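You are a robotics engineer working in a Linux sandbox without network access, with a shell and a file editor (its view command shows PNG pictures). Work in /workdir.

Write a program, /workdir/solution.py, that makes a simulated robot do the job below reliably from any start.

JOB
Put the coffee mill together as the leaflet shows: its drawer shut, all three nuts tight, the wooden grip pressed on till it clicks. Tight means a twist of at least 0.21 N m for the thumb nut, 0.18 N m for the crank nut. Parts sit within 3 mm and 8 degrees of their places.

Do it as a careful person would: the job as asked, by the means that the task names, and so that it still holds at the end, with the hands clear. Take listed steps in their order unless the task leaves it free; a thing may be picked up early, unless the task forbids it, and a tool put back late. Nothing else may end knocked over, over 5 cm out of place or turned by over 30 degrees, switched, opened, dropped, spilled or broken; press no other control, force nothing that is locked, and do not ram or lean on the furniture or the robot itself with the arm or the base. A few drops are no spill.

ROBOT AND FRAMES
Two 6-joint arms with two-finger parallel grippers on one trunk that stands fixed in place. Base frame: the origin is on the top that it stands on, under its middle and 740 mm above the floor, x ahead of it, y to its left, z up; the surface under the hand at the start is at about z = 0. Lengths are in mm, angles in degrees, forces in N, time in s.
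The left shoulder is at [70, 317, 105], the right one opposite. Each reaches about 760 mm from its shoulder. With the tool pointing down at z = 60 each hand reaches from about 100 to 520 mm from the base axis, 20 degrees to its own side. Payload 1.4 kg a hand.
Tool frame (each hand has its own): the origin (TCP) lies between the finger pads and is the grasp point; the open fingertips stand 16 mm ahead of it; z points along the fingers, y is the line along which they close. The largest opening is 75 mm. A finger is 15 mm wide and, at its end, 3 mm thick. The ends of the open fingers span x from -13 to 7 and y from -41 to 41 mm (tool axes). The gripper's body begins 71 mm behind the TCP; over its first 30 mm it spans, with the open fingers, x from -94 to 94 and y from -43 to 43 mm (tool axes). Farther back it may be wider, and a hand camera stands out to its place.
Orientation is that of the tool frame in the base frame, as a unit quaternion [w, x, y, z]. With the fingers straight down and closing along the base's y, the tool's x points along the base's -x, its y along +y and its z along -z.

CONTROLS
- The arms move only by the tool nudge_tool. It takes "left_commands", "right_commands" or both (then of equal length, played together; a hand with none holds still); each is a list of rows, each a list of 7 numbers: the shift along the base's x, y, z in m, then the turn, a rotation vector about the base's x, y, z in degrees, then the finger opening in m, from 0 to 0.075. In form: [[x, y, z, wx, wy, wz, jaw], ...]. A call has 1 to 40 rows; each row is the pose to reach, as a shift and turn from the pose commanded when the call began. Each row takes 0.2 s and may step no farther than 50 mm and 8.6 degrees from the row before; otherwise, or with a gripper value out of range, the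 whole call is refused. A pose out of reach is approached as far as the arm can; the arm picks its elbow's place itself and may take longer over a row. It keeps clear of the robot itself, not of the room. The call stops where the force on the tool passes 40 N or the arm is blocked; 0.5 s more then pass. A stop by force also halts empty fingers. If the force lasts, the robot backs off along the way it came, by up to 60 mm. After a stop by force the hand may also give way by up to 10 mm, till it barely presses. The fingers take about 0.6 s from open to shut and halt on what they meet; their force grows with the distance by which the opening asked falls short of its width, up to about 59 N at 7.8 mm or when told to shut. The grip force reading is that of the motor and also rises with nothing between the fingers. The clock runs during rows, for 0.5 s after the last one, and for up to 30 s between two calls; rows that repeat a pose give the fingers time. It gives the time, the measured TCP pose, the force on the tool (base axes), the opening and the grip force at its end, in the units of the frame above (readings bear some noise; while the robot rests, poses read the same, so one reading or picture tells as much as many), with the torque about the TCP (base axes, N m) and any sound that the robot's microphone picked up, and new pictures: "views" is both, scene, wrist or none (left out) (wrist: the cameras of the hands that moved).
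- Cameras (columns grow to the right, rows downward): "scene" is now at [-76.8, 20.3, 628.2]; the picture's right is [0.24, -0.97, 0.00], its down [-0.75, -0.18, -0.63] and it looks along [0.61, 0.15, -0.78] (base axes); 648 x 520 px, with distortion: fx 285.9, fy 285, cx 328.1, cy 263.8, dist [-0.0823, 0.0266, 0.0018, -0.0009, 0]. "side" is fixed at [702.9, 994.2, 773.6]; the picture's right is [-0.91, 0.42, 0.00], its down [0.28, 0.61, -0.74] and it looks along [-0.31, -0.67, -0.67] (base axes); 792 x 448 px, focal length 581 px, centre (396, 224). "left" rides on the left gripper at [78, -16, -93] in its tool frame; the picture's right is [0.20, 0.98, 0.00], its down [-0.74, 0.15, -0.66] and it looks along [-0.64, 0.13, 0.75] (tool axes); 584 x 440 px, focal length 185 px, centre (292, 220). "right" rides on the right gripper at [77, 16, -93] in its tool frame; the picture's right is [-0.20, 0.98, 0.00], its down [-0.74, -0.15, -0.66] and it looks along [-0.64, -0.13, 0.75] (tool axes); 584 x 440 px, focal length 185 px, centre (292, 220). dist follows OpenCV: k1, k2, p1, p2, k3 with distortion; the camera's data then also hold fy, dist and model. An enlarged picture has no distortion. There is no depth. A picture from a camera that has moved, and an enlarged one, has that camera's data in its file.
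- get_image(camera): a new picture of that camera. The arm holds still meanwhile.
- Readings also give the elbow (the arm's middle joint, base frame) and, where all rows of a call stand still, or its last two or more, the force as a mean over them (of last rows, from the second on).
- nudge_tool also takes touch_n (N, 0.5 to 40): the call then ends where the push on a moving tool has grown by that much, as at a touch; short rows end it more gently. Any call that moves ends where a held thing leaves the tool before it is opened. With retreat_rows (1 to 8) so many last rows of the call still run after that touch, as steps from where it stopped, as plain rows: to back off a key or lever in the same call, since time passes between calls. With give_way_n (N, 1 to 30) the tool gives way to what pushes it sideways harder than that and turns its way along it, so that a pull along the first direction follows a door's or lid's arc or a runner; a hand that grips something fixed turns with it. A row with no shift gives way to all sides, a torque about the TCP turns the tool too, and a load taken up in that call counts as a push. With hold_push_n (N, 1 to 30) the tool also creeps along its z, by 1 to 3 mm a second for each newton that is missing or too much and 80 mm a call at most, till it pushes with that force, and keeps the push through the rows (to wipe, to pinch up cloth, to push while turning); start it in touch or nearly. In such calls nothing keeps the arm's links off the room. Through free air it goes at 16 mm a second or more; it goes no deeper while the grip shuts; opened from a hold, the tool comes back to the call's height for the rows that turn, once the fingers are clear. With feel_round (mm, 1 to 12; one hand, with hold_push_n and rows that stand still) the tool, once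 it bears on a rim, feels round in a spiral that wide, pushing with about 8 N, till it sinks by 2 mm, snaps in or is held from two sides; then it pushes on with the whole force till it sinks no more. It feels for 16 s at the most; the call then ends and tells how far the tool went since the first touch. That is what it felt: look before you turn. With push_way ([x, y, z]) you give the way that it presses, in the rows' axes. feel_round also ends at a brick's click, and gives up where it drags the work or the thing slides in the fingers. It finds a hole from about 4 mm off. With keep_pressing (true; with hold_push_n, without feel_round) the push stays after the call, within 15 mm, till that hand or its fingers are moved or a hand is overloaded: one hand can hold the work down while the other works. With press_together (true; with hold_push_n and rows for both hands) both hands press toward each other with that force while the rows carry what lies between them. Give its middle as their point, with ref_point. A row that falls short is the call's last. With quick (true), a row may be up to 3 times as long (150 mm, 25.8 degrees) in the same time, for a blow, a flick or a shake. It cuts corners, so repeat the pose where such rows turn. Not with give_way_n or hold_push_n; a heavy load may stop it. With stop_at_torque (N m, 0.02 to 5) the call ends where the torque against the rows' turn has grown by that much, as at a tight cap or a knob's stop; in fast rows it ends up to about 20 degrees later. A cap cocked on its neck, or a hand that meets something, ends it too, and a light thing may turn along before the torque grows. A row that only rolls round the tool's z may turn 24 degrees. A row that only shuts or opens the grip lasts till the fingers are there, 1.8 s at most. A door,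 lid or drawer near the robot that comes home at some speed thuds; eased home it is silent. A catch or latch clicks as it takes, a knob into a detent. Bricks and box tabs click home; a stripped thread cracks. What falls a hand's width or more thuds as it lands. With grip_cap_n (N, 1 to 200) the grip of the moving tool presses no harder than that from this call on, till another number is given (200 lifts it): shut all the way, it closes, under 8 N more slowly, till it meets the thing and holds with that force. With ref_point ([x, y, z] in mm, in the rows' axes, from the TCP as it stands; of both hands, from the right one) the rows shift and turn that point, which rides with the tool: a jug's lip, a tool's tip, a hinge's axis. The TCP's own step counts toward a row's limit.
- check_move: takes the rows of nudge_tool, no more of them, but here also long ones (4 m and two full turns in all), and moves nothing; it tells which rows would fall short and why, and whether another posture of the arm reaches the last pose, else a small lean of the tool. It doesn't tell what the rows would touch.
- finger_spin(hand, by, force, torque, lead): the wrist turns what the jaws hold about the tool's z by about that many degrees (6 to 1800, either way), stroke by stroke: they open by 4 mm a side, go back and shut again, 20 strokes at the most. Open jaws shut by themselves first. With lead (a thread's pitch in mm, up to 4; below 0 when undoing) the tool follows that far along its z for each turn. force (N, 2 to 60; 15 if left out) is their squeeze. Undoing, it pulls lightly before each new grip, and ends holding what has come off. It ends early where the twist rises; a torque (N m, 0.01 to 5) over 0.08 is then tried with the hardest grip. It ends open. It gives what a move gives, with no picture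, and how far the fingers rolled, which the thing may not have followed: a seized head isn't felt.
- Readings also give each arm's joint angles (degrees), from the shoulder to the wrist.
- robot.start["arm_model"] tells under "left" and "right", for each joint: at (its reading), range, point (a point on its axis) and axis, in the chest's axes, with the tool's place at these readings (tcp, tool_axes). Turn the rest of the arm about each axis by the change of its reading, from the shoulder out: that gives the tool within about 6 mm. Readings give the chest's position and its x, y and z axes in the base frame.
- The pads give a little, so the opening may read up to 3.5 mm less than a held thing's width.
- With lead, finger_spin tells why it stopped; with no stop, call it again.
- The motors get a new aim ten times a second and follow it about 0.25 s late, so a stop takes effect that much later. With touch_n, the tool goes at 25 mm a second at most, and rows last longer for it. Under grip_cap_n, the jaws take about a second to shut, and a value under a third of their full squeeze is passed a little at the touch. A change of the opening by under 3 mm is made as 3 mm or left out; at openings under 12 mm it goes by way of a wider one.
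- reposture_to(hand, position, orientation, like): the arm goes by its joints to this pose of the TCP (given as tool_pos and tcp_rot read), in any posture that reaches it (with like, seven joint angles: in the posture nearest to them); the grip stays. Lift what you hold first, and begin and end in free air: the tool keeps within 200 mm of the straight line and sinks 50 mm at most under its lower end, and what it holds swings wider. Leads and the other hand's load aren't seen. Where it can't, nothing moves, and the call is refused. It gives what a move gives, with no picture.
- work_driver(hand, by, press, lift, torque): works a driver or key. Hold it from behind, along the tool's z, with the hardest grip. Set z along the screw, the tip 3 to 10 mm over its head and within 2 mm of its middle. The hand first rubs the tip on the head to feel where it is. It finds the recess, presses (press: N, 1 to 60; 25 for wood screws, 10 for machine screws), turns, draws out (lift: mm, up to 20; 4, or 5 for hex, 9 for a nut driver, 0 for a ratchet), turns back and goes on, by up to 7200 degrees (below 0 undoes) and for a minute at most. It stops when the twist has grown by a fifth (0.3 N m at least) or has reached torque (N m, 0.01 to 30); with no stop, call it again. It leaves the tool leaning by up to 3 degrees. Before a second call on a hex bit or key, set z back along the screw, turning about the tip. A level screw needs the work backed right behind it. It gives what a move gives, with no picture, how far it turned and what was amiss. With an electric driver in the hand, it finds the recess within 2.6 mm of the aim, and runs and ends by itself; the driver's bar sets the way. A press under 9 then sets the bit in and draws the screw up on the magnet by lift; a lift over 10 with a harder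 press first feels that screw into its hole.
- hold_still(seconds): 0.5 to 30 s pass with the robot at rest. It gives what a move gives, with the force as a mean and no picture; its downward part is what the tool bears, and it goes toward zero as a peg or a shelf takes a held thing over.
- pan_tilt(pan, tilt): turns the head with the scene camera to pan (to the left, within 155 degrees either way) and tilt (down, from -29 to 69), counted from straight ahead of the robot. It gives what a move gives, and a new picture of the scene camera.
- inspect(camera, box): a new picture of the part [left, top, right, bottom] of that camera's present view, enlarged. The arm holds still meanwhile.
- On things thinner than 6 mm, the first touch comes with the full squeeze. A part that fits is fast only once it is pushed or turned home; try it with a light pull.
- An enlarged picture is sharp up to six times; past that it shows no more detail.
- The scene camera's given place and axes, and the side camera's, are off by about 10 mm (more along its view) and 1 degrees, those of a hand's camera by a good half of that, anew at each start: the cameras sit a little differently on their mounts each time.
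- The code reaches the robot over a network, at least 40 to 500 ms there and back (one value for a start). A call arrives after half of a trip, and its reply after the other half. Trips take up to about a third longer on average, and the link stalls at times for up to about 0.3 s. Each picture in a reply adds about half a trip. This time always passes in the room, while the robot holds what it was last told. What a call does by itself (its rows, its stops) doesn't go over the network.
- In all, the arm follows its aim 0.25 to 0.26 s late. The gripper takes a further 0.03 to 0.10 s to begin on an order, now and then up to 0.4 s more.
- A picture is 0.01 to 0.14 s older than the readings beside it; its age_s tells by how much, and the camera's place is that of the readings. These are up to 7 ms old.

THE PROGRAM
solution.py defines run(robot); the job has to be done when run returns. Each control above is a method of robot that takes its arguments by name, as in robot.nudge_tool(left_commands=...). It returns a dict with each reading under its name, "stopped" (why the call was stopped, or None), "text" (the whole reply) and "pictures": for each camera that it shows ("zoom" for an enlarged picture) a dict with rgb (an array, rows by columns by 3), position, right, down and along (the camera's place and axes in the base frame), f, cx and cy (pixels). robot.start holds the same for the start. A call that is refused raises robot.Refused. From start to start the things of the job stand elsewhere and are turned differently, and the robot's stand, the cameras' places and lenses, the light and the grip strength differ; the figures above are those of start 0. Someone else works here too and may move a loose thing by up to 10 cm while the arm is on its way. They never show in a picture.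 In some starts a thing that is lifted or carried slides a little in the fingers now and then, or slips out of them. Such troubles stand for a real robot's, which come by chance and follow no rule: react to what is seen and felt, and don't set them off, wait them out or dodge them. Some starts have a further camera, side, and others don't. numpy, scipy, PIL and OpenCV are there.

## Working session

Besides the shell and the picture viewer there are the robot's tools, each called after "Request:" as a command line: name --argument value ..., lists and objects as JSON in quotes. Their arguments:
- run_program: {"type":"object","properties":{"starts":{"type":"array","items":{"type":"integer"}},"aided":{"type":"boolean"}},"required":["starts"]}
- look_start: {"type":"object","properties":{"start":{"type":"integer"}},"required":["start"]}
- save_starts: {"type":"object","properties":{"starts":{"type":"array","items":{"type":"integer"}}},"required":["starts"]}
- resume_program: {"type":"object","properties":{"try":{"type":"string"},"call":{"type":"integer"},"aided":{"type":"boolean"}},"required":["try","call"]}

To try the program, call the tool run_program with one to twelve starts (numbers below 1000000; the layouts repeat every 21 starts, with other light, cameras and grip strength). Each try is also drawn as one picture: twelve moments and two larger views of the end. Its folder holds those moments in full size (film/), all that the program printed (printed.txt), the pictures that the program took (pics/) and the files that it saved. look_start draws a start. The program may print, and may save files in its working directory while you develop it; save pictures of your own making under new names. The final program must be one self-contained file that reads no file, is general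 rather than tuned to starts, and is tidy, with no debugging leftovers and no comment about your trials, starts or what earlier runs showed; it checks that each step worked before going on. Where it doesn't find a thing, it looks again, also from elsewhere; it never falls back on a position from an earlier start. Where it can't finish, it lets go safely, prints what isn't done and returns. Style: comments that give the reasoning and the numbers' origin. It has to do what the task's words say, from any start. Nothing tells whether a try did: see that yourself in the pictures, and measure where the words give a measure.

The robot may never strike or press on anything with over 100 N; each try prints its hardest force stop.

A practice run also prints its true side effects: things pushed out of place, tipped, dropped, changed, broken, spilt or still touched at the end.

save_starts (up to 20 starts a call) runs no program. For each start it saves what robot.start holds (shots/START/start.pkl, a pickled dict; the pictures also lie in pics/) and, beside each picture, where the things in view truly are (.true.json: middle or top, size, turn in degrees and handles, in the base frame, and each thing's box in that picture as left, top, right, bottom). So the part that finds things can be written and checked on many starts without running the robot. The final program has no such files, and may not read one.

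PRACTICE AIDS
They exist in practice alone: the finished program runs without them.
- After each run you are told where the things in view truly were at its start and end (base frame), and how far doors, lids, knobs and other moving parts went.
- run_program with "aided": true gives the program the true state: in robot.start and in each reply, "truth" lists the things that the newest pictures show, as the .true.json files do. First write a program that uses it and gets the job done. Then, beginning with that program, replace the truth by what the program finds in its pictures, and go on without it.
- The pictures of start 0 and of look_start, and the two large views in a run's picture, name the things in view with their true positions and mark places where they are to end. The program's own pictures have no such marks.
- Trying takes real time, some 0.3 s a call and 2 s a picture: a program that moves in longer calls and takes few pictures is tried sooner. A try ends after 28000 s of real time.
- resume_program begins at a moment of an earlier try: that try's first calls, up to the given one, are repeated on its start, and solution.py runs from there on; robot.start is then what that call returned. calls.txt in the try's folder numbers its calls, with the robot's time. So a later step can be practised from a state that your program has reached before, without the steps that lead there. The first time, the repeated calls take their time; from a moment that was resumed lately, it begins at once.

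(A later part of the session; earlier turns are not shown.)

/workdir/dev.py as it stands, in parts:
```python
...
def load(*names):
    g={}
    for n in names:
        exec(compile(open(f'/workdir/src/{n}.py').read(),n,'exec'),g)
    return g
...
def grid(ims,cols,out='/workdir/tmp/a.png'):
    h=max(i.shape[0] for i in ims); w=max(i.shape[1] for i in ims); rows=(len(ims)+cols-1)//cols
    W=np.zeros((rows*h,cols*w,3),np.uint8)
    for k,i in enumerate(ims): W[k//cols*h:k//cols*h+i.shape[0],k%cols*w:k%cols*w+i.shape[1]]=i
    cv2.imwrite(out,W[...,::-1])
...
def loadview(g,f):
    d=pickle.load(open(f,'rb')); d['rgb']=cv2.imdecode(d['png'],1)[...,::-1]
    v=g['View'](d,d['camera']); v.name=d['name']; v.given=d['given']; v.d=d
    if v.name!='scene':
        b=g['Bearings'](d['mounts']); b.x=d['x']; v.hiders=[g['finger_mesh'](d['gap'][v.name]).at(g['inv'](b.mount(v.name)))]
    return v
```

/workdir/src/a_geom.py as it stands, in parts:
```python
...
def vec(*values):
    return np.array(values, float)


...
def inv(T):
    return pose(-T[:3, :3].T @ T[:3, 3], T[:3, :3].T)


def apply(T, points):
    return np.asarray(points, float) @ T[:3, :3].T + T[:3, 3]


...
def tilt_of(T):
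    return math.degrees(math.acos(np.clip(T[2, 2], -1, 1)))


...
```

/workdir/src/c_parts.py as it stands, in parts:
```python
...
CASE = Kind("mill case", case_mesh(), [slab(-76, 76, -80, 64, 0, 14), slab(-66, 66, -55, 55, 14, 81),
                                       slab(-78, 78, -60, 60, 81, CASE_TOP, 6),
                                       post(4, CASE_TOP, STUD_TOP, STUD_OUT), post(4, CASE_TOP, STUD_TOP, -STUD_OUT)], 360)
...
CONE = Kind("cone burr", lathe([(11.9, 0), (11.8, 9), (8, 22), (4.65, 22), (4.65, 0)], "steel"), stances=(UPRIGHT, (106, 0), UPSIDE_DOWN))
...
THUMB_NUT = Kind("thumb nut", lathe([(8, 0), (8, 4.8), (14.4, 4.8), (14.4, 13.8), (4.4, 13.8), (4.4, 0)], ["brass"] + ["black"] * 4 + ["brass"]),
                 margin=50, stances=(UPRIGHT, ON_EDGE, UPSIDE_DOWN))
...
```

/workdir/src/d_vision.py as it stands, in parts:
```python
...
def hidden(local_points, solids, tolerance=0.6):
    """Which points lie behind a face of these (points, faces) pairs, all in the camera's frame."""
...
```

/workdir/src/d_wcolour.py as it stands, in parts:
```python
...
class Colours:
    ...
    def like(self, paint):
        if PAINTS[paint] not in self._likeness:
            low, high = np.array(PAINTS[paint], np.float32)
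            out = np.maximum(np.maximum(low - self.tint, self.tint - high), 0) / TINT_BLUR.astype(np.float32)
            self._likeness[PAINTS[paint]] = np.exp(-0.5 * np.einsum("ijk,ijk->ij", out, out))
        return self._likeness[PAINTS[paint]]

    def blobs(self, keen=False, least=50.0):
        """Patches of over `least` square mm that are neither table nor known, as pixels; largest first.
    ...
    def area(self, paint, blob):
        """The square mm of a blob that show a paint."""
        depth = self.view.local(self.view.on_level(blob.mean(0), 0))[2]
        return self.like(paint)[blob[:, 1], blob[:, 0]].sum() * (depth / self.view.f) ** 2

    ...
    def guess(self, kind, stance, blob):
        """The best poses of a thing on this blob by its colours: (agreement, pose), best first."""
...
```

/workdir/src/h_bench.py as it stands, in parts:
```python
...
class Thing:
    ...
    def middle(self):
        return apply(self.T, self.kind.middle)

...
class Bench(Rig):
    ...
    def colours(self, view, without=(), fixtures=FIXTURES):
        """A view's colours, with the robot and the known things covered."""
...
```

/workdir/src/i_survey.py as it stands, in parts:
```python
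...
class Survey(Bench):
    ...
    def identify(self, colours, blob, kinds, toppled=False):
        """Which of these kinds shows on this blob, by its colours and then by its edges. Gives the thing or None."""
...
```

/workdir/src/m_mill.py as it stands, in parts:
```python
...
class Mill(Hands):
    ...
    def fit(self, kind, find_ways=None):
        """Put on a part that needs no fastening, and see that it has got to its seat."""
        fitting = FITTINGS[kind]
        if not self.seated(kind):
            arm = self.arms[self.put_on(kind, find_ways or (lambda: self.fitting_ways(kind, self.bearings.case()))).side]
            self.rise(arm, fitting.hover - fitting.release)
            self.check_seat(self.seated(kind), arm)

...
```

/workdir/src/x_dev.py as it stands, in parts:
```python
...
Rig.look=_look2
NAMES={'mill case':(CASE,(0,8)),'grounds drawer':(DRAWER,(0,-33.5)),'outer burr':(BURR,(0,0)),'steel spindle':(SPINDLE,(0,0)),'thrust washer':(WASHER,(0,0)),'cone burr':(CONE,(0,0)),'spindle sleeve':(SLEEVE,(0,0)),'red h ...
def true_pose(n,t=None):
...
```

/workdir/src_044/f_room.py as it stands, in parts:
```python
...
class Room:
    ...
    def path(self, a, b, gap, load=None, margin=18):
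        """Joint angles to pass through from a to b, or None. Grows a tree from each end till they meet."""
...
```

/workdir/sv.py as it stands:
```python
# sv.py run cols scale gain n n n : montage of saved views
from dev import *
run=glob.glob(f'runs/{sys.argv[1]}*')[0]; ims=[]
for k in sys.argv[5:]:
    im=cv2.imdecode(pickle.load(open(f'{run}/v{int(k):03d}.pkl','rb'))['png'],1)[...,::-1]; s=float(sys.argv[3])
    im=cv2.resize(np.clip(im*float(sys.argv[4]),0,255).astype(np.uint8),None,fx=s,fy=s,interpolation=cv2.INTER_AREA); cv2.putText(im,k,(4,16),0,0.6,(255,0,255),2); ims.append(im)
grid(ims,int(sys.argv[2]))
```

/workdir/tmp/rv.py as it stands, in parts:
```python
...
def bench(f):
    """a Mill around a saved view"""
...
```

```bash
cd /workdir && for s in 158 159; do ./lg 045_start$s "STEP 11" | grep -v "!!" | cut -c1-150 | head -42; done; cat tmp/crop.py tmp/sv.py
```

```text
STEP 11 tighten the first thumb nut #327 404s cpu 33 real 568
 > take_thing #331 404s cpu 33 thumb nut way(left lean 35 w29 score 20 extra blk [])
 sight_loose v126 #333 thumb nut left => fit(0.68 n295 s2.1 [-1.4 -1.1 7.6 -0.3 0.1 2.7]) 
 sight_held v127 #337 left => fit(0.58 n258 s1.0 [-0.4 -0.2 0.8 -0.3 0.3 -0.1]) 
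 DROP thumb nut #342 425s [593.7 250.2 444.5] in case frame [ 6.8 188.7 444.5] [([543.0, 387.0, 15.0], 49.0, 90), ([603.0, 141.0, 8.0], 142.0, 0)]
 TROUBLE #342 425s dropped for practice ['fasten_thumb_nut', 'fasten', 'put_on', 'travel', '_follow2']
 > find_all #350 436s cpu 35 
 FOUND thumb nut [549.7 381.7 14.4] -41 v149
 > confirm #370 450s cpu 39 thumb nut
 sight_loose v150 #372 thumb nut left => fit(0.60 n325 s0.8 [-0.9 2.5 0.4 0. -0. 8.1]) 
 > take_thing #372 453s cpu 41 thumb nut way(left lean 41 w29 score 19 extra blk [])
 sight_loose v151 #374 thumb nut left => fit(0.67 n281 s1.2 [-0.1 0.6 1.1 -0. -0.2 -4.5]) 
 sight_held v152 #378 left => fit(0.66 n248 s1.1 [ 0. -0.6 0.2 0.3 -1.2 0. ]) 
 DROP thumb nut #383 475s [448.9 265.3 398.8] in case frame [-20.6 45.7 398.8] [([543.0, 387.0, 15.0], 49.0, 90), ([481.0, 270.0, 8.0], 40.0, 180)]
 TROUBLE #383 475s dropped for practice ['fasten_thumb_nut', 'fasten', 'put_on', 'travel', '_follow2']
 > find_all #391 486s cpu 42 
 FOUND thumb nut [175.2 -44.2 14.4] -105 v189
 > confirm #428 508s cpu 52 thumb nut
 sight_loose v190 #430 thumb nut right => None 
 > forget #430 514s cpu 52 thumb nut
 TROUBLE #759 763s not found: thumb nut ['check_things', 'w', 'find_all']
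 > find_all #765 765s cpu 126 
 FOUND thumb nut [171.4 23.6 14.4] 96 v656
 > confirm #972 924s cpu 171 thumb nut
 sight_loose v657 #974 thumb nut left => None 
 > forget #974 931s cpu 171 thumb nut
 TROUBLE #1128 1044s not found: thumb nut ['check_things', 'w', 'find_all']
 > find_all #1136 1048s cpu 210 
GAVE UP #1165 1062s

STEP 11 tighten the first thumb nut #350 471s cpu 33 real 621
 > take_thing #352 471s cpu 34 thumb nut way(left lean 41 w29 score 19 extra blk [])
 sight_loose v112 #354 thumb nut left => fit(0.62 n296 s1.5 [-1.9 0.2 5.7 -0.1 -0. 0.5]) 
 sight_held v113 #359 left => fit(0.64 n247 s1.5 [ 0.4 0.7 0.5 -0.4 0.3 0.3]) 
 DROP thumb nut #364 490s [582.4 33.1 292.9] in case frame [ 11.7 236.5 292.9] [([494.0, -65.0, 8.0], -151.0, 0), ([419.0, -93.0, 8.0], -166.0, 180)]
 TROUBLE #364 490s dropped for practice ['fasten_thumb_nut', 'fasten', 'put_on', 'travel', '_follow2']
 > find_all #371 501s cpu 34 
 FOUND thumb nut [415.1 -92.7 6.9] 0 v122
 > confirm #377 505s cpu 36 thumb nut
 sight_loose v123 #379 thumb nut right => fit(0.55 n326 s0.9 [-0.3 0.3 -1. -0. -0. -2.4]) 
 > take_thing #379 509s cpu 37 thumb nut way(left lean 35 w29 score 18 extra blk [])
 sight_loose v124 #382 thumb nut left => fit(0.62 n295 s3.9 [-1.1 -3.4 3.9 -0.4 -0.2 2.5]) 
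 sight_held v125 #386 left => fit(0.58 n254 s1.5 [ 0.8 0.2 0.7 -0.4 -0. 0.3]) 
 DROP thumb nut #391 534s [454.5 176.4 192.6] in case frame [-44.7 52.9 192.6] [([477.0, 171.0, 10.0], -137.0, 32), ([419.0, -93.0, 8.0], -166.0, 180)
 TROUBLE #391 534s dropped for practice ['fasten_thumb_nut', 'fasten', 'put_on', 'travel', '_follow2']
 > find_all #398 545s cpu 38 
 FOUND thumb nut [535.6 565.5 14.4] -50 v135
 > confirm #405 548s cpu 39 thumb nut
 sight_loose v136 #407 thumb nut left => None 
 > forget #407 552s cpu 40 thumb nut
 FOUND thumb nut [160.5 688.6 14.4] 156 v177
 > confirm #458 606s cpu 53 thumb nut
 sight_loose v178 #461 thumb nut left => None 
 > forget #461 619s cpu 54 thumb nut
 TROUBLE #518 685s not found: thumb nut ['check_things', 'w', 'find_all']
 > find_all #524 687s cpu 68 
 TROUBLE #659 835s not found: thumb nut ['check_things', 'w', 'find_all']
 > find_all #665 837s cpu 101 
 TROUBLE #801 988s not found: thumb nut ['check_things', 'w', 'find_all']
 > find_all #806 990s cpu 134 
 TROUBLE #949 1141s not found: thumb nut ['check_things', 'w', 'find_all']
 > find_all #954 1143s cpu 165 
 FOUND thumb nut [181.2 -51.6 14.4] -106 v592
 > confirm #983 1167s cpu 172 thumb nut
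 sight_loose v593 #985 thumb nut right => fit(0.45 n146 s3.2 [ 24.8 -8. 0.2 0. -0. -26.8]) 
 > clear #985 1172s cpu 173 way(right lean 49 w29 score -4 extra blk ['wooden grip']) None 0.0
 > take_thing #987 1176s cpu 173 wooden grip way(left lean 80 w24 score 14 extra blk [])
 sight_loose v594 #989 wooden grip left => fit(0.71 n516 s1.4 [-1.8 -1.7 5. 0.1 -0. -0.3]) 
 sight_held v595 #994 left => fit(0.59 n302 s1.3 [ 0.4 -0.1 1.2 0. -0. 0.1]) 
 > put_down #994 1187s cpu 174 way(left lean 80 w24 score 20 extra blk [])
 sight_held v596 #997 left => fit(0.64 n303 s0.3 [ 0. -0. -0. 0.1 -0.3 -0. ]) 
 sink #999 False [ 256.9 -121.8 18.7] -> [ 257. -121.6 15.3] short 2.8 F [1.4, -3.6, 5.8]
"""crop.py cols size run:id:name ... : crops about a thing's true place"""
from tmp.fake import *
from dev import grid,loadview
cols,S=int(sys.argv[1]),int(sys.argv[2]); ims=[]
for a in sys.argv[3:]:
    run,i=a.split(':'); run=glob.glob(f'runs/{run}' if '_' in run else f'runs/044_start{run}')[0]
    for k in i.split(','):
        v=loadview(g,f'{run}/v{int(k):03d}.pkl'); h,w=v.rgb.shape[:2]; r=int(min(h,w)*0.36)
        im=cv2.resize(v.rgb[h//2-r:h//2+r,w//2-r:w//2+r],(S,S),interpolation=cv2.INTER_AREA).copy()
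        cv2.putText(im,f'{run[-3:]}:{k}',(4,14),0,0.45,(255,255,0),1); ims.append(im)
grid(ims,cols)
"""sv.py cols scale gain kinds(comma, substring; - for none; prefix ! = true pose) run:1,2 ..."""
from tmp.fake import *
from dev import draw,grid,loadview
K={k.name:k for k in g.values() if isinstance(k,Kind)}
def tp(t):
    k,off=NAMES[t['name']]; return k,flat(*t['centre'][:2],t['yaw'],t['foot_top_z'][0])@pose((*off,0))
if __name__=='__main__':
    cols,scale,gain,kinds=int(sys.argv[1]),float(sys.argv[2]),float(sys.argv[3]),sys.argv[4]; ims=[]
    for a in sys.argv[5:]:
        run,ids=a.split(':')
        for i in ids.split(','):
            v=loadview(g,f'runs/{run}/v{int(i):03d}.pkl')
            th=[tp(t) for t in v.d['truth'] if t['name'] in NAMES] if kinds[0]=='!' else [(K[n],T) for n,T in v.d['things']]
            im=draw(g,v,[(k.mesh,T) for k,T in th if any(w in k.name for w in kinds.lstrip('!').split(','))],scale,gain=gain)
            cv2.putText(im,f'{run[4:]}:{i}',(4,14),0,0.5,(255,255,0),1); ims.append(im)
    grid(ims,cols)
```

```bash
cd /workdir && cat > tmp/near.py <<'EOF'
"""near.py run:first:last:x,y,z ... : crops of the views that show a point, best first"""
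from tmp.fake import *
from dev import grid,loadview
ims=[]
for a in sys.argv[1:]:
    run,v0,v1,p=a.split(':'); p=vec(*map(float,p.split(','))); found=[]
    for k in range(int(v0),int(v1)):
        f=f'runs/{run}/v{k:03d}.pkl'
        if not os.path.exists(f): break
        d=pickle.load(open(f,'rb')); loc=apply(inv(d['camera']),p)
        if loc[2]<30: continue
        at=loc[:2]/loc[2]*d['f']+(d['cx'],d['cy']); 
        if not(0<at[0]<(648 if d['name']=='scene' else 584) and 0<at[1]<(520 if d['name']=='scene' else 440)): continue
        C=[T for n,T in d['things'] if n=='mill case'][0]
        if hidden(apply(inv(d['camera']),p[None]+4*Z),[(apply(inv(d['camera'])@C,CASE.mesh.points),CASE.mesh.faces)])[0]: continue
        found.append((d['f']/loc[2],k,at))
    print(run,len(found),[(k,round(s,1)) for s,k,_ in sorted(found,key=lambda x:-x[0])[:10]])
    for s,k,at in sorted(found,key=lambda x:-x[0])[:5]:
        v=loadview(g,f'runs/{run}/v{k:03d}.pkl'); r=70*s
        M=np.array([[125/r,0,125-at[0]*125/r],[0,125/r,125-at[1]*125/r]]); im=cv2.warpAffine(v.rgb,M,(250,250))
        cv2.putText(im,f'{run[-3:]}:{k} {s:.1f}',(4,14),0,0.45,(255,255,0),1); ims.append(im)
    while len(ims)%5: ims.append(np.zeros((250,250,3),np.uint8))
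grid(ims,5)
EOF
./py tmp/near.py 045_start158:154:500:481,270,8 045_start159:127:400:477,171,10 045_start147:108:400:443,276,11 045_start164:80:400:303,126,18 045_start153:166:240:546,25,16
```

```text
045_start158 10 [(297, np.float64(5.5)), (439, np.float64(5.4)), (200, np.float64(5.3)), (161, np.float64(4.9)), (483, np.float64(4.8)), (160, np.float64(1.0)), (482, np.float64(1.0)), (438, np.float64(0.9)), (199, np.float64(0.9)), (296, np.float64(0.9))]
045_start159 6 [(351, np.float64(4.4)), (239, np.float64(4.4)), (142, np.float64(4.4)), (350, np.float64(0.7)), (238, np.float64(0.7)), (141, np.float64(0.7))]
045_start147 16 [(228, np.float64(5.4)), (364, np.float64(5.4)), (208, np.float64(5.3)), (372, np.float64(5.3)), (148, np.float64(5.3)), (291, np.float64(5.3)), (129, np.float64(4.3)), (271, np.float64(4.1)), (269, np.float64(1.0)), (127, np.float64(1.0))]
045_start164 125 [(103, np.float64(5.1)), (101, np.float64(3.7)), (100, np.float64(3.4)), (102, np.float64(3.3)), (98, np.float64(3.2)), (97, np.float64(2.8)), (96, np.float64(1.7)), (364, np.float64(1.2)), (81, np.float64(1.1)), (369, np.float64(1.0))]
045_start153 34 [(184, np.float64(5.3)), (177, np.float64(4.9)), (205, np.float64(4.2)), (175, np.float64(3.4)), (174, np.float64(3.1)), (203, np.float64(2.6)), (193, np.float64(2.4)), (220, np.float64(1.9)), (168, np.float64(1.9)), (233, np.float64(1.9))]
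```

View /workdir/tmp/a.png

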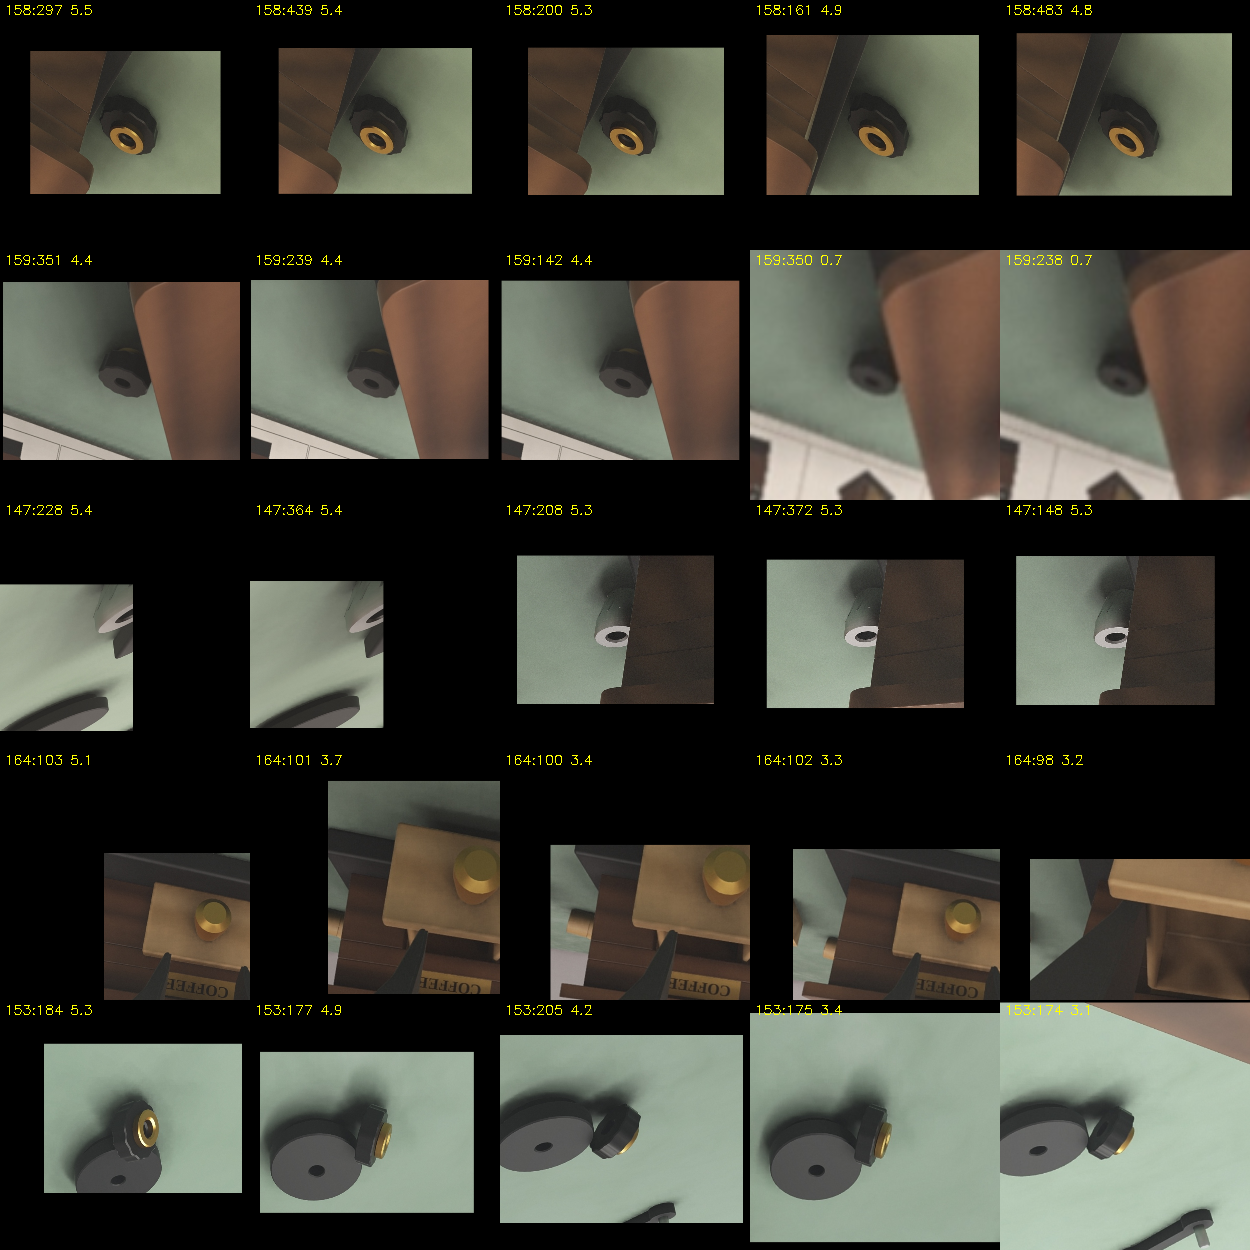

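```bash
cd /workdir && cat > tmp/t3.py <<'EOF'
from tmp.rv import *
from dev import grid
Mill.note=lambda s,k,fit,score,shown: print('   note',k.name,'cover %.2f strain %.1f agree %.2f shown %.2f'%(fit.cover,fit.strain,score[0],shown[0]),apply(fit.T,k.middle).round(),'tilt %.0f'%tilt_of(fit.T))
ims=[]
for run,k,kind in ((158,297,THUMB_NUT),(158,161,THUMB_NUT),(159,351,THUMB_NUT),(147,208,CONE),(153,177,THUMB_NUT),(153,205,THUMB_NUT)):
    b,v=bench(f'runs/045_start{run}/v{k:03d}.pkl'); c=b.colours(v); print(run,k)
    for blob in c.blobs()[:2]:
        print('  blob',len(blob),'area %.0f of %.0f'%(c.area(kind.paint,blob),kind.paint_area),[[round(s,2) for s,T in c.guess(kind,S,blob)[:2]] for S in kind.stances])
        t=b.identify(c,blob,[kind],True); print('  =>',t and (t.middle.round(),t.faint))
    ims+=[cv2.resize(v.rgb,(292,220)),cv2.resize(np.dstack([c.like(kind.paint)*255,c.like('table')*255,np.maximum(c.covered,c.beyond*.5)*255]).astype(np.uint8),(292,220))]
grid(ims,4)
EOF
./py tmp/t3.py
```

```text
158 297
  blob 19392 area 358 of 692 [[0.46], [0.52, 0.45], [0.64]]
   note thumb nut cover 0.41 strain 0.8 agree 0.60 shown 0.97 [485. 268.   7.] tilt 180
   note thumb nut cover 0.30 strain 1.1 agree 0.38 shown 0.85 [479. 278.  14.] tilt 90
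   note thumb nut cover 0.40 strain 1.0 agree 0.44 shown 0.95 [483. 272.   7.] tilt 0
   note thumb nut cover 0.25 strain 2.2 agree 0.23 shown 0.92 [479. 283.  14.] tilt 90
   note thumb nut cover 0.30 strain 0.5 agree 0.41 shown 0.95 [482. 275.  14.] tilt 90
  => None
  blob 15499 area 0 of 692 [[0.0], [0.01, 0.01], [-0.01]]
  => None
158 161
  blob 17597 area 407 of 692 [[0.51], [0.52, 0.48], [0.6]]
   note thumb nut cover 0.42 strain 0.2 agree 0.59 shown 0.98 [484. 267.   7.] tilt 180
   note thumb nut cover 0.27 strain 1.5 agree 0.36 shown 0.93 [480. 278.  14.] tilt 90
   note thumb nut cover 0.40 strain 0.7 agree 0.47 shown 0.95 [483. 272.   7.] tilt 0
   note thumb nut cover 0.23 strain 1.7 agree 0.30 shown 0.97 [480. 282.  14.] tilt 90
   note thumb nut cover 0.32 strain 3.1 agree 0.24 shown 0.50 [466. 282.  14.] tilt 90
  => None
159 351
  blob 7637 area 390 of 692 [[0.71], [0.79, 0.78], [0.52]]
   note thumb nut cover 0.27 strain 2.9 agree 0.73 shown 0.60 [467. 162.  14.] tilt 90
   note thumb nut cover 0.21 strain 2.2 agree 0.75 shown 0.62 [471. 161.  14.] tilt 90
   note thumb nut cover 0.23 strain 1.6 agree 0.56 shown 0.66 [476. 168.  15.] tilt 90
   note thumb nut cover 0.21 strain 2.5 agree 0.52 shown 0.60 [471. 164.   7.] tilt 0
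  => None
147 208
  blob 5198 area 161 of 123 [[0.54], [0.76, 0.67], [0.53]]
   note cone burr cover 0.37 strain 1.7 agree 0.76 shown 0.55 [448. 275.  11.] tilt 106
   note cone burr cover 0.26 strain 1.3 agree 0.58 shown 0.64 [449. 278.  11.] tilt 106
   note cone burr cover 0.26 strain 2.4 agree 0.59 shown 0.61 [450. 273.  11.] tilt 106
   note cone burr cover 0.28 strain 3.2 agree 0.56 shown 0.61 [445. 270.  11.] tilt 0
   note cone burr cover 0.54 strain 4.6 agree 0.69 shown 0.56 [443. 268.  10.] tilt 180
  => None
153 177
  blob 11974 area 403 of 692 [[0.64], [0.63, 0.61], [0.47]]
   note thumb nut cover 0.23 strain 1.4 agree 0.49 shown 0.72 [553.  22.   7.] tilt 0
   note thumb nut cover 0.23 strain 2.0 agree 0.47 shown 0.74 [552.  23.  14.] tilt 90
   note thumb nut cover 0.26 strain 2.6 agree 0.55 shown 0.67 [557.  24.  15.] tilt 90
   note thumb nut cover 0.24 strain 1.2 agree 0.55 shown 0.98 [551.  27.  15.] tilt 90
   note thumb nut cover 0.22 strain 1.8 agree 0.35 shown 0.75 [557.  25.   7.] tilt 180
  => None
153 205
  blob 11430 area 725 of 692 [[0.56], [0.83, 0.68], [0.5]]
   note thumb nut cover 0.28 strain 1.5 agree 0.66 shown 0.86 [555.  27.  15.] tilt 90
   note thumb nut cover 0.27 strain 2.0 agree 0.58 shown 0.86 [553.  32.  15.] tilt 90
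   note thumb nut cover 0.28 strain 1.7 agree 0.58 shown 0.98 [549.  26.  14.] tilt 90
  => None
```

```bash
cd /workdir && ./lg 045_start149 "STEP 6" "STEP 11" | cut -c1-175 | grep -v "sink\|sight_case" | head -120
```

```text
STEP 6 put the spindle on #256 376s cpu 38 real 443
 > take_thing #259 376s cpu 39 spindle way(left lean 40 w6 score 18 extra blk [])
 sight_loose v108 #261 spindle left => fit(0.72 n549 s1.4 [ 2.6 -1.3 1.1 -0.1 0. -2.1]) 
 sight_held v109 #266 left => fit(0.60 n203 s2.7 [ 0.7 0.7 1.7 2.1 3.5 -1. ]) 
 DROP spindle #271 397s [231.1 -9.8 148.4] in case frame [121.4 -16.5 148.4] [([50.0, 22.0, 6.0], -166.0, 92)]
 TROUBLE #271 397s dropped for practice ['fit', 'put_on', 'travel', '_follow2']
 sight_loose v114 #278 spindle scene => None 
 > find_all #281 414s cpu 44 
 sight_loose v118 #283 spindle scene => None 
 sight_loose v121 #287 spindle left => None 
 sight_loose v123 #289 spindle scene => None 
 sight_loose v127 #294 spindle scene => None 
 sight_loose v130 #298 spindle right => None 
 sight_loose v132 #300 spindle scene => None 
 sight_loose v136 #305 spindle scene => None 
 sight_loose v139 #309 spindle right => None 
 sight_loose v142 #312 spindle scene => None 
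 sight_loose v147 #318 spindle scene => None 
 !! #320 462s nudge_tool None ["left hand out of reach, approached as far as the arm can: row 21 (row 21: the arm would meet the robot's body; short by 10.0 mm and 3.0 de
 !! #322 475s nudge_tool None ["right hand out of reach, approached as far as the arm can: row 14 (row 14: the arm would meet the robot's body; short by 21.0 mm and 8.0 d
 !! #323 477s nudge_tool None ["right hand out of reach, approached as far as the arm can: row 5 (row 5: the arm would meet the robot's body; short by 2.0 mm and 4.0 degr
 sight_loose v150 #326 spindle right => None 
 sight_loose v166 #342 spindle scene => None 
 sight_loose v171 #348 spindle scene => None 
 sight_loose v174 #352 spindle right => None 
 sight_loose v178 #356 spindle scene => None 
 sight_loose v182 #361 spindle scene => None 
 !! #363 520s nudge_tool None ["left hand out of reach, approached as far as the arm can: row 1 (row 1: the arm would meet the robot's body; short by 5.0 mm and 2.0 degre
 !! #364 521s nudge_tool None ["left hand out of reach, approached as far as the arm can: row 1 (row 1: the arm would meet the robot's body; short by 8.0 mm and 2.0 degre
 !! #365 522s nudge_tool None ["left hand out of reach, approached as far as the arm can: row 1 (row 1: the arm would meet the robot's body; short by 8.0 mm and 2.0 degre
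 sight_loose v185 #369 spindle left => None 
 sight_loose v187 #371 spindle scene => None 
 sight_loose v192 #377 spindle scene => None 
 sight_loose v195 #381 spindle left => None 
 sight_loose v215 #401 spindle scene => None 
 sight_loose v219 #406 spindle scene => None 
 sight_loose v222 #410 spindle left => None 
 sight_loose v227 #415 spindle scene => None 
 sight_loose v231 #420 spindle scene => None 
 sight_loose v234 #424 spindle left => fit(0.42 n28 s1.0 [-1.7 -1. 0. -0.1 -0.1 6.4]) 
 sight_loose v237 #427 spindle scene => None 
 sight_loose v241 #432 spindle scene => None 
 sight_loose v244 #436 spindle right => None 
 sight_loose v247 #439 spindle scene => None 
 sight_loose v251 #444 spindle scene => None 
 !! #446 611s nudge_tool None ["left hand out of reach, approached as far as the arm can: row 19 (row 19: the arm would meet the robot's body; short by 13.0 mm and 3.0 de
 sight_loose v254 #449 spindle right => None 
 sight_loose v262 #457 spindle scene => None 
 sight_loose v267 #463 spindle scene => None 
 sight_loose v270 #467 spindle right => None 
 FOUND spindle [48.3 38. 5.9] -91 v271
 > confirm #468 637s cpu 119 spindle
 sight_loose v272 #470 spindle right => fit(0.82 n378 s1.4 [ 1.8 -13.4 0.5 0. 0.2 -0.3]) 
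 > take_thing #470 643s cpu 123 spindle way(left lean 57 w6 score -4 extra blk [])
 TROUBLE #472 650s the arm would meet the robot ['fit', 'put_on', 'fetch', 'shift', 'w', 'take_thing', 'begin']
 > rake #472 650s cpu 123 spindle way(right lean 106 w0 score 15 extra blk [])
 !! #473 658s nudge_tool None ["left hand out of reach, approached as far as the arm can: row 26 (row 26: the arm would meet the robot's body; short by 15.0 mm and 7.0 de
 TROUBLE #473 658s the arm would meet the robot ['fit', 'put_on', 'fetch', 'shift', 'w', 'rake', 'begin', 'park', 'travel', '_follow2', 'follow', 'glide', 'play']
 > rake #478 659s cpu 125 spindle way(left lean 77 w0 score 15 extra blk [])
 !! #483 663s nudge_tool None ["left hand out of reach, approached as far as the arm can: row 1 (row 1: the arm would meet the robot's body; short by 6.0 mm and 2.0 degre
 TROUBLE #483 663s the arm would meet the robot ['fit', 'put_on', 'fetch', 'shift', 'w', 'rake', 'approach', 'travel', '_follow2', 'follow', 'glide', 'play']
 > rake #488 665s cpu 127 spindle way(right lean 91 w0 score 14 extra blk [])
 TROUBLE #490 672s the arm would meet the robot ['fit', 'put_on', 'fetch', 'shift', 'w', 'rake', 'begin']
 > rake #490 672s cpu 128 spindle way(right lean 117 w0 score 13 extra blk [])
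 TROUBLE #491 672s the arm would meet the robot ['fit', 'put_on', 'fetch', 'shift', 'w', 'rake', 'begin']
 > rake #491 672s cpu 128 spindle way(left lean 91 w0 score 12 extra blk [])
 sight_loose v279 #497 spindle left => fit(0.72 n515 s1.3 [-0.7 -0.8 -0.9 0.3 8.8 -0.7]) 
 sight_loose v280 #502 spindle left => fit(0.50 n380 s1.2 [-0.5 0.7 0.3 0.6 5.5 -5.7]) 
 > rake #502 695s cpu 142 spindle way(left lean 108 w0 score 24 extra blk [])
 sight_loose v281 #508 spindle left => fit(0.51 n376 s0.8 [ 0.6 0.4 -0.3 -0.1 2.6 -3.9]) 
 TROUBLE #508 706s the spindle has been moved ['fit', 'put_on', 'fetch', 'shift', 'w', 'rake', 'approach']
 > take_thing #514 710s cpu 146 spindle way(left lean 72 w6 score -6 extra blk [])
 sight_loose v285 #519 spindle left => fit(0.45 n262 s3.1 [-1.7 -8.9 0.4 0.3 9.5 -0.6]) 
 sight_held v286 #524 left => None 
 sight_held v287 #525 left => None 
 > put_down #525 725s cpu 149 way(left lean 72 w6 score 3 extra blk [])
 !! #527 730s nudge_tool None ['left hand out of reach, approached as far as the arm can: row 17 (row 17: the arm would meet the other arm; short by 8.0 mm and 0.0 degree
 sight_held v288 #528 left => None 
 sight_held v289 #529 left => fit(0.47 n90 s6.9 [ -2.1 -0.9 19.4 -24.5 -4.8 3. ]) 
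 TROUBLE #529 730s a pose is out of reach ['fit', 'put_on', 'fetch', 'shift', 'w', 'put_down', 'line', 'command_for']
 > put_away #533 732s cpu 149 left
 > put_down #533 732s cpu 149 way(left lean 97 w6 score 18 extra blk [])
 !! #534 740s nudge_tool stopped in row 29 (left hand): the held thing left the tool; the commanded pose is now the measured one ["left joints allow a turn about the tool
 TROUBLE #534 740s stopped in row 29 (left hand): the held thing left the tool; the commanded pose is now the measured one ['fit', 'put_on', 'fetch', 'w', 'put_away', 'w'
 sight_loose v295 #541 spindle scene => None 
 > find_all #543 757s cpu 155 
 sight_loose v298 #545 spindle scene => None 
 FOUND spindle [456.8 425.4 5.9] -8 v300
 > confirm #547 757s cpu 161 spindle
 sight_loose v301 #549 spindle left => fit(0.88 n378 s2.3 [ 7.3 4.6 -7.1 10.4 -1.3 0.1]) 
 > take_thing #550 768s cpu 165 spindle way(left lean 57 w6 score 7 extra blk [])
 sight_loose v302 #552 spindle left => fit(0.78 n360 s1.3 [-0.6 -1.1 -0.6 9.2 -1.3 0.3]) 
 sight_held v303 #557 left => fit(0.55 n233 s0.8 [ 0.1 0.2 0.9 0. 0.7 -0.2]) 
 > put_down #557 784s cpu 168 way(left lean 57 w6 score 7 extra blk [])
 sight_held v304 #560 left => fit(0.49 n412 s0.6 [ 0. -0. -0.1 -0.1 -0.6 0.1]) 
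 > take_thing #564 798s cpu 168 spindle way(right lean 82 w6 score 5 extra blk [])
 sight_loose v305 #567 spindle right => fit(0.86 n604 s0.7 [ 1.2 1. 0.2 0. -5.1 0.2]) 
 sight_held v306 #571 right => fit(0.73 n373 s1.7 [-0.2 -0.2 0. 1.1 1.1 0.7]) 
 sight_held v307 #573 right => fit(0.66 n210 s0.6 [-0. 0. -0.2 -0.8 0.9 0.7]) 
 sight_held v310 #576 right => fit(0.65 n373 s0.4 [-0. 0.1 0.1 0.1 0. 0.5]) 
 sight_tilt v310 #576 right => fit(0.73 n340 s1.1 [-0.2 1.7 -0.3 -0.4 0.2 0.1]) TRUE [ 2.3 -1.7 107. ] yaw 180 tilt 2
 > feel_in #576 821s cpu 169 right
 sight_seated v311 #605 spindle right 1.0 1.0 2.0 1.0 1.0 2.0 => fit(0.69 n592 s2.3 [ 0.3 1.1 1.9 -0.2 0.9 -3.5]) TRUE [-0.4 -0.2 65. ] yaw 179 tilt 0
STEP 7 put the thrust washer on #606 863s cpu 170 real 1282
 > take_thing #609 863s cpu 170 thrust washer way(left lean 35 w19 score 18 extra blk [])
 sight_loose v315 #612 thrust washer left => fit(0.76 n371 s0.6 [ 0.7 0.2 0.4 0.1 -0. -2.1]) 
 sight_held v316 #617 left => fit(0.54 n292 s1.7 [ 0. 0.4 1. -0. 4.1 0.1]) 
 sight_held v317 #619 left => fit(0.55 n253 s1.1 [-0.1 -0.2 -0.6 -1.3 -2.4 -0.1]) 
 > feel_in #620 884s cpu 171 left
 sight_seated v319 #630 thrust washer left 1.0 1.0 2.0 1.0 1.0 2.0 => fit(0.70 n197 s1.0 [ 0.3 1.1 0.3 -0.1 0.6 -0.1]) TRUE [ 0.3 0.5 85. ] yaw 132 tilt 0
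STEP 8 put the cone burr on #631 901s cpu 171 real 1335
 > take_thing #634 901s cpu 172 cone burr way(right lean 41 w24 score 20 extra blk [])
 sight_loose v323 #637 cone burr right => fit(0.79 n452 s2.2 [-2.3 0.5 5.9 0.7 0.2 -6.3]) 
 sight_held v324 #642 right => fit(0.67 n408 s2.0 [-0.3 -0. -0. -4. 2.1 -0.2]) 
 sight_held v325 #644 right => fit(0.67 n426 s0.4 [-0. -0.1 -0. 0.1 0.1 0. ]) 
 > feel_in #646 920s cpu 173 right
 sight_seated v328 #656 cone burr right 1.0 1.0 2.0 1.0 1.0 2.0 => fit(0.84 n351 s1.1 [-1.1 0.3 1.3 0.4 -0.2 -0. ]) TRUE [ 0.2 -0.9 93. ] yaw 23 tilt 0
STEP 9 put the sleeve on #657 937s cpu 173 real 1391
 > take_thing #660 937s cpu 173 sleeve way(left lean 35 w18 score 19 extra blk [])
 sight_loose v332 #663 sleeve left => fit(0.76 n472 s2.6 [-1.4 3.7 1.9 -0.3 -0.1 -5.6]) 
```

```bash
cd /workdir && wc -l src/*.py && ls runs | tail -15 && cat mk && cat py
```

```text
   189 src/a_geom.py
    98 src/b_mesh.py
   158 src/c_parts.py
   299 src/d_vision.py
   175 src/d_wcolour.py
   133 src/e_bearings.py
   202 src/f_room.py
   184 src/g_rig.py
   273 src/h_bench.py
   376 src/i_survey.py
   217 src/j_grasps.py
   346 src/k_plan.py
   286 src/l_hands.py
   513 src/m_mill.py
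    59 src/x_basic.py
   129 src/x_dev.py
  3637 total
044_start133
044_start134
044_start135
044_start138
044_start139
045_start147
045_start149
045_start150
045_start151
045_start153
045_start154
045_start156
045_start158
045_start159
045_start164
#!/bin/bash
cd /workdir; cat src/[a-w]_*.py src/x_dev.py "$@" > solution.py; python3 -m py_compile solution.py
#!/bin/bash
cd /workdir; rm -f tmp/a.png; PYTHONPATH=$PYTHONPATH:/workdir OMP_NUM_THREADS=1 OPENBLAS_NUM_THREADS=1 exec python3 "$@"
```

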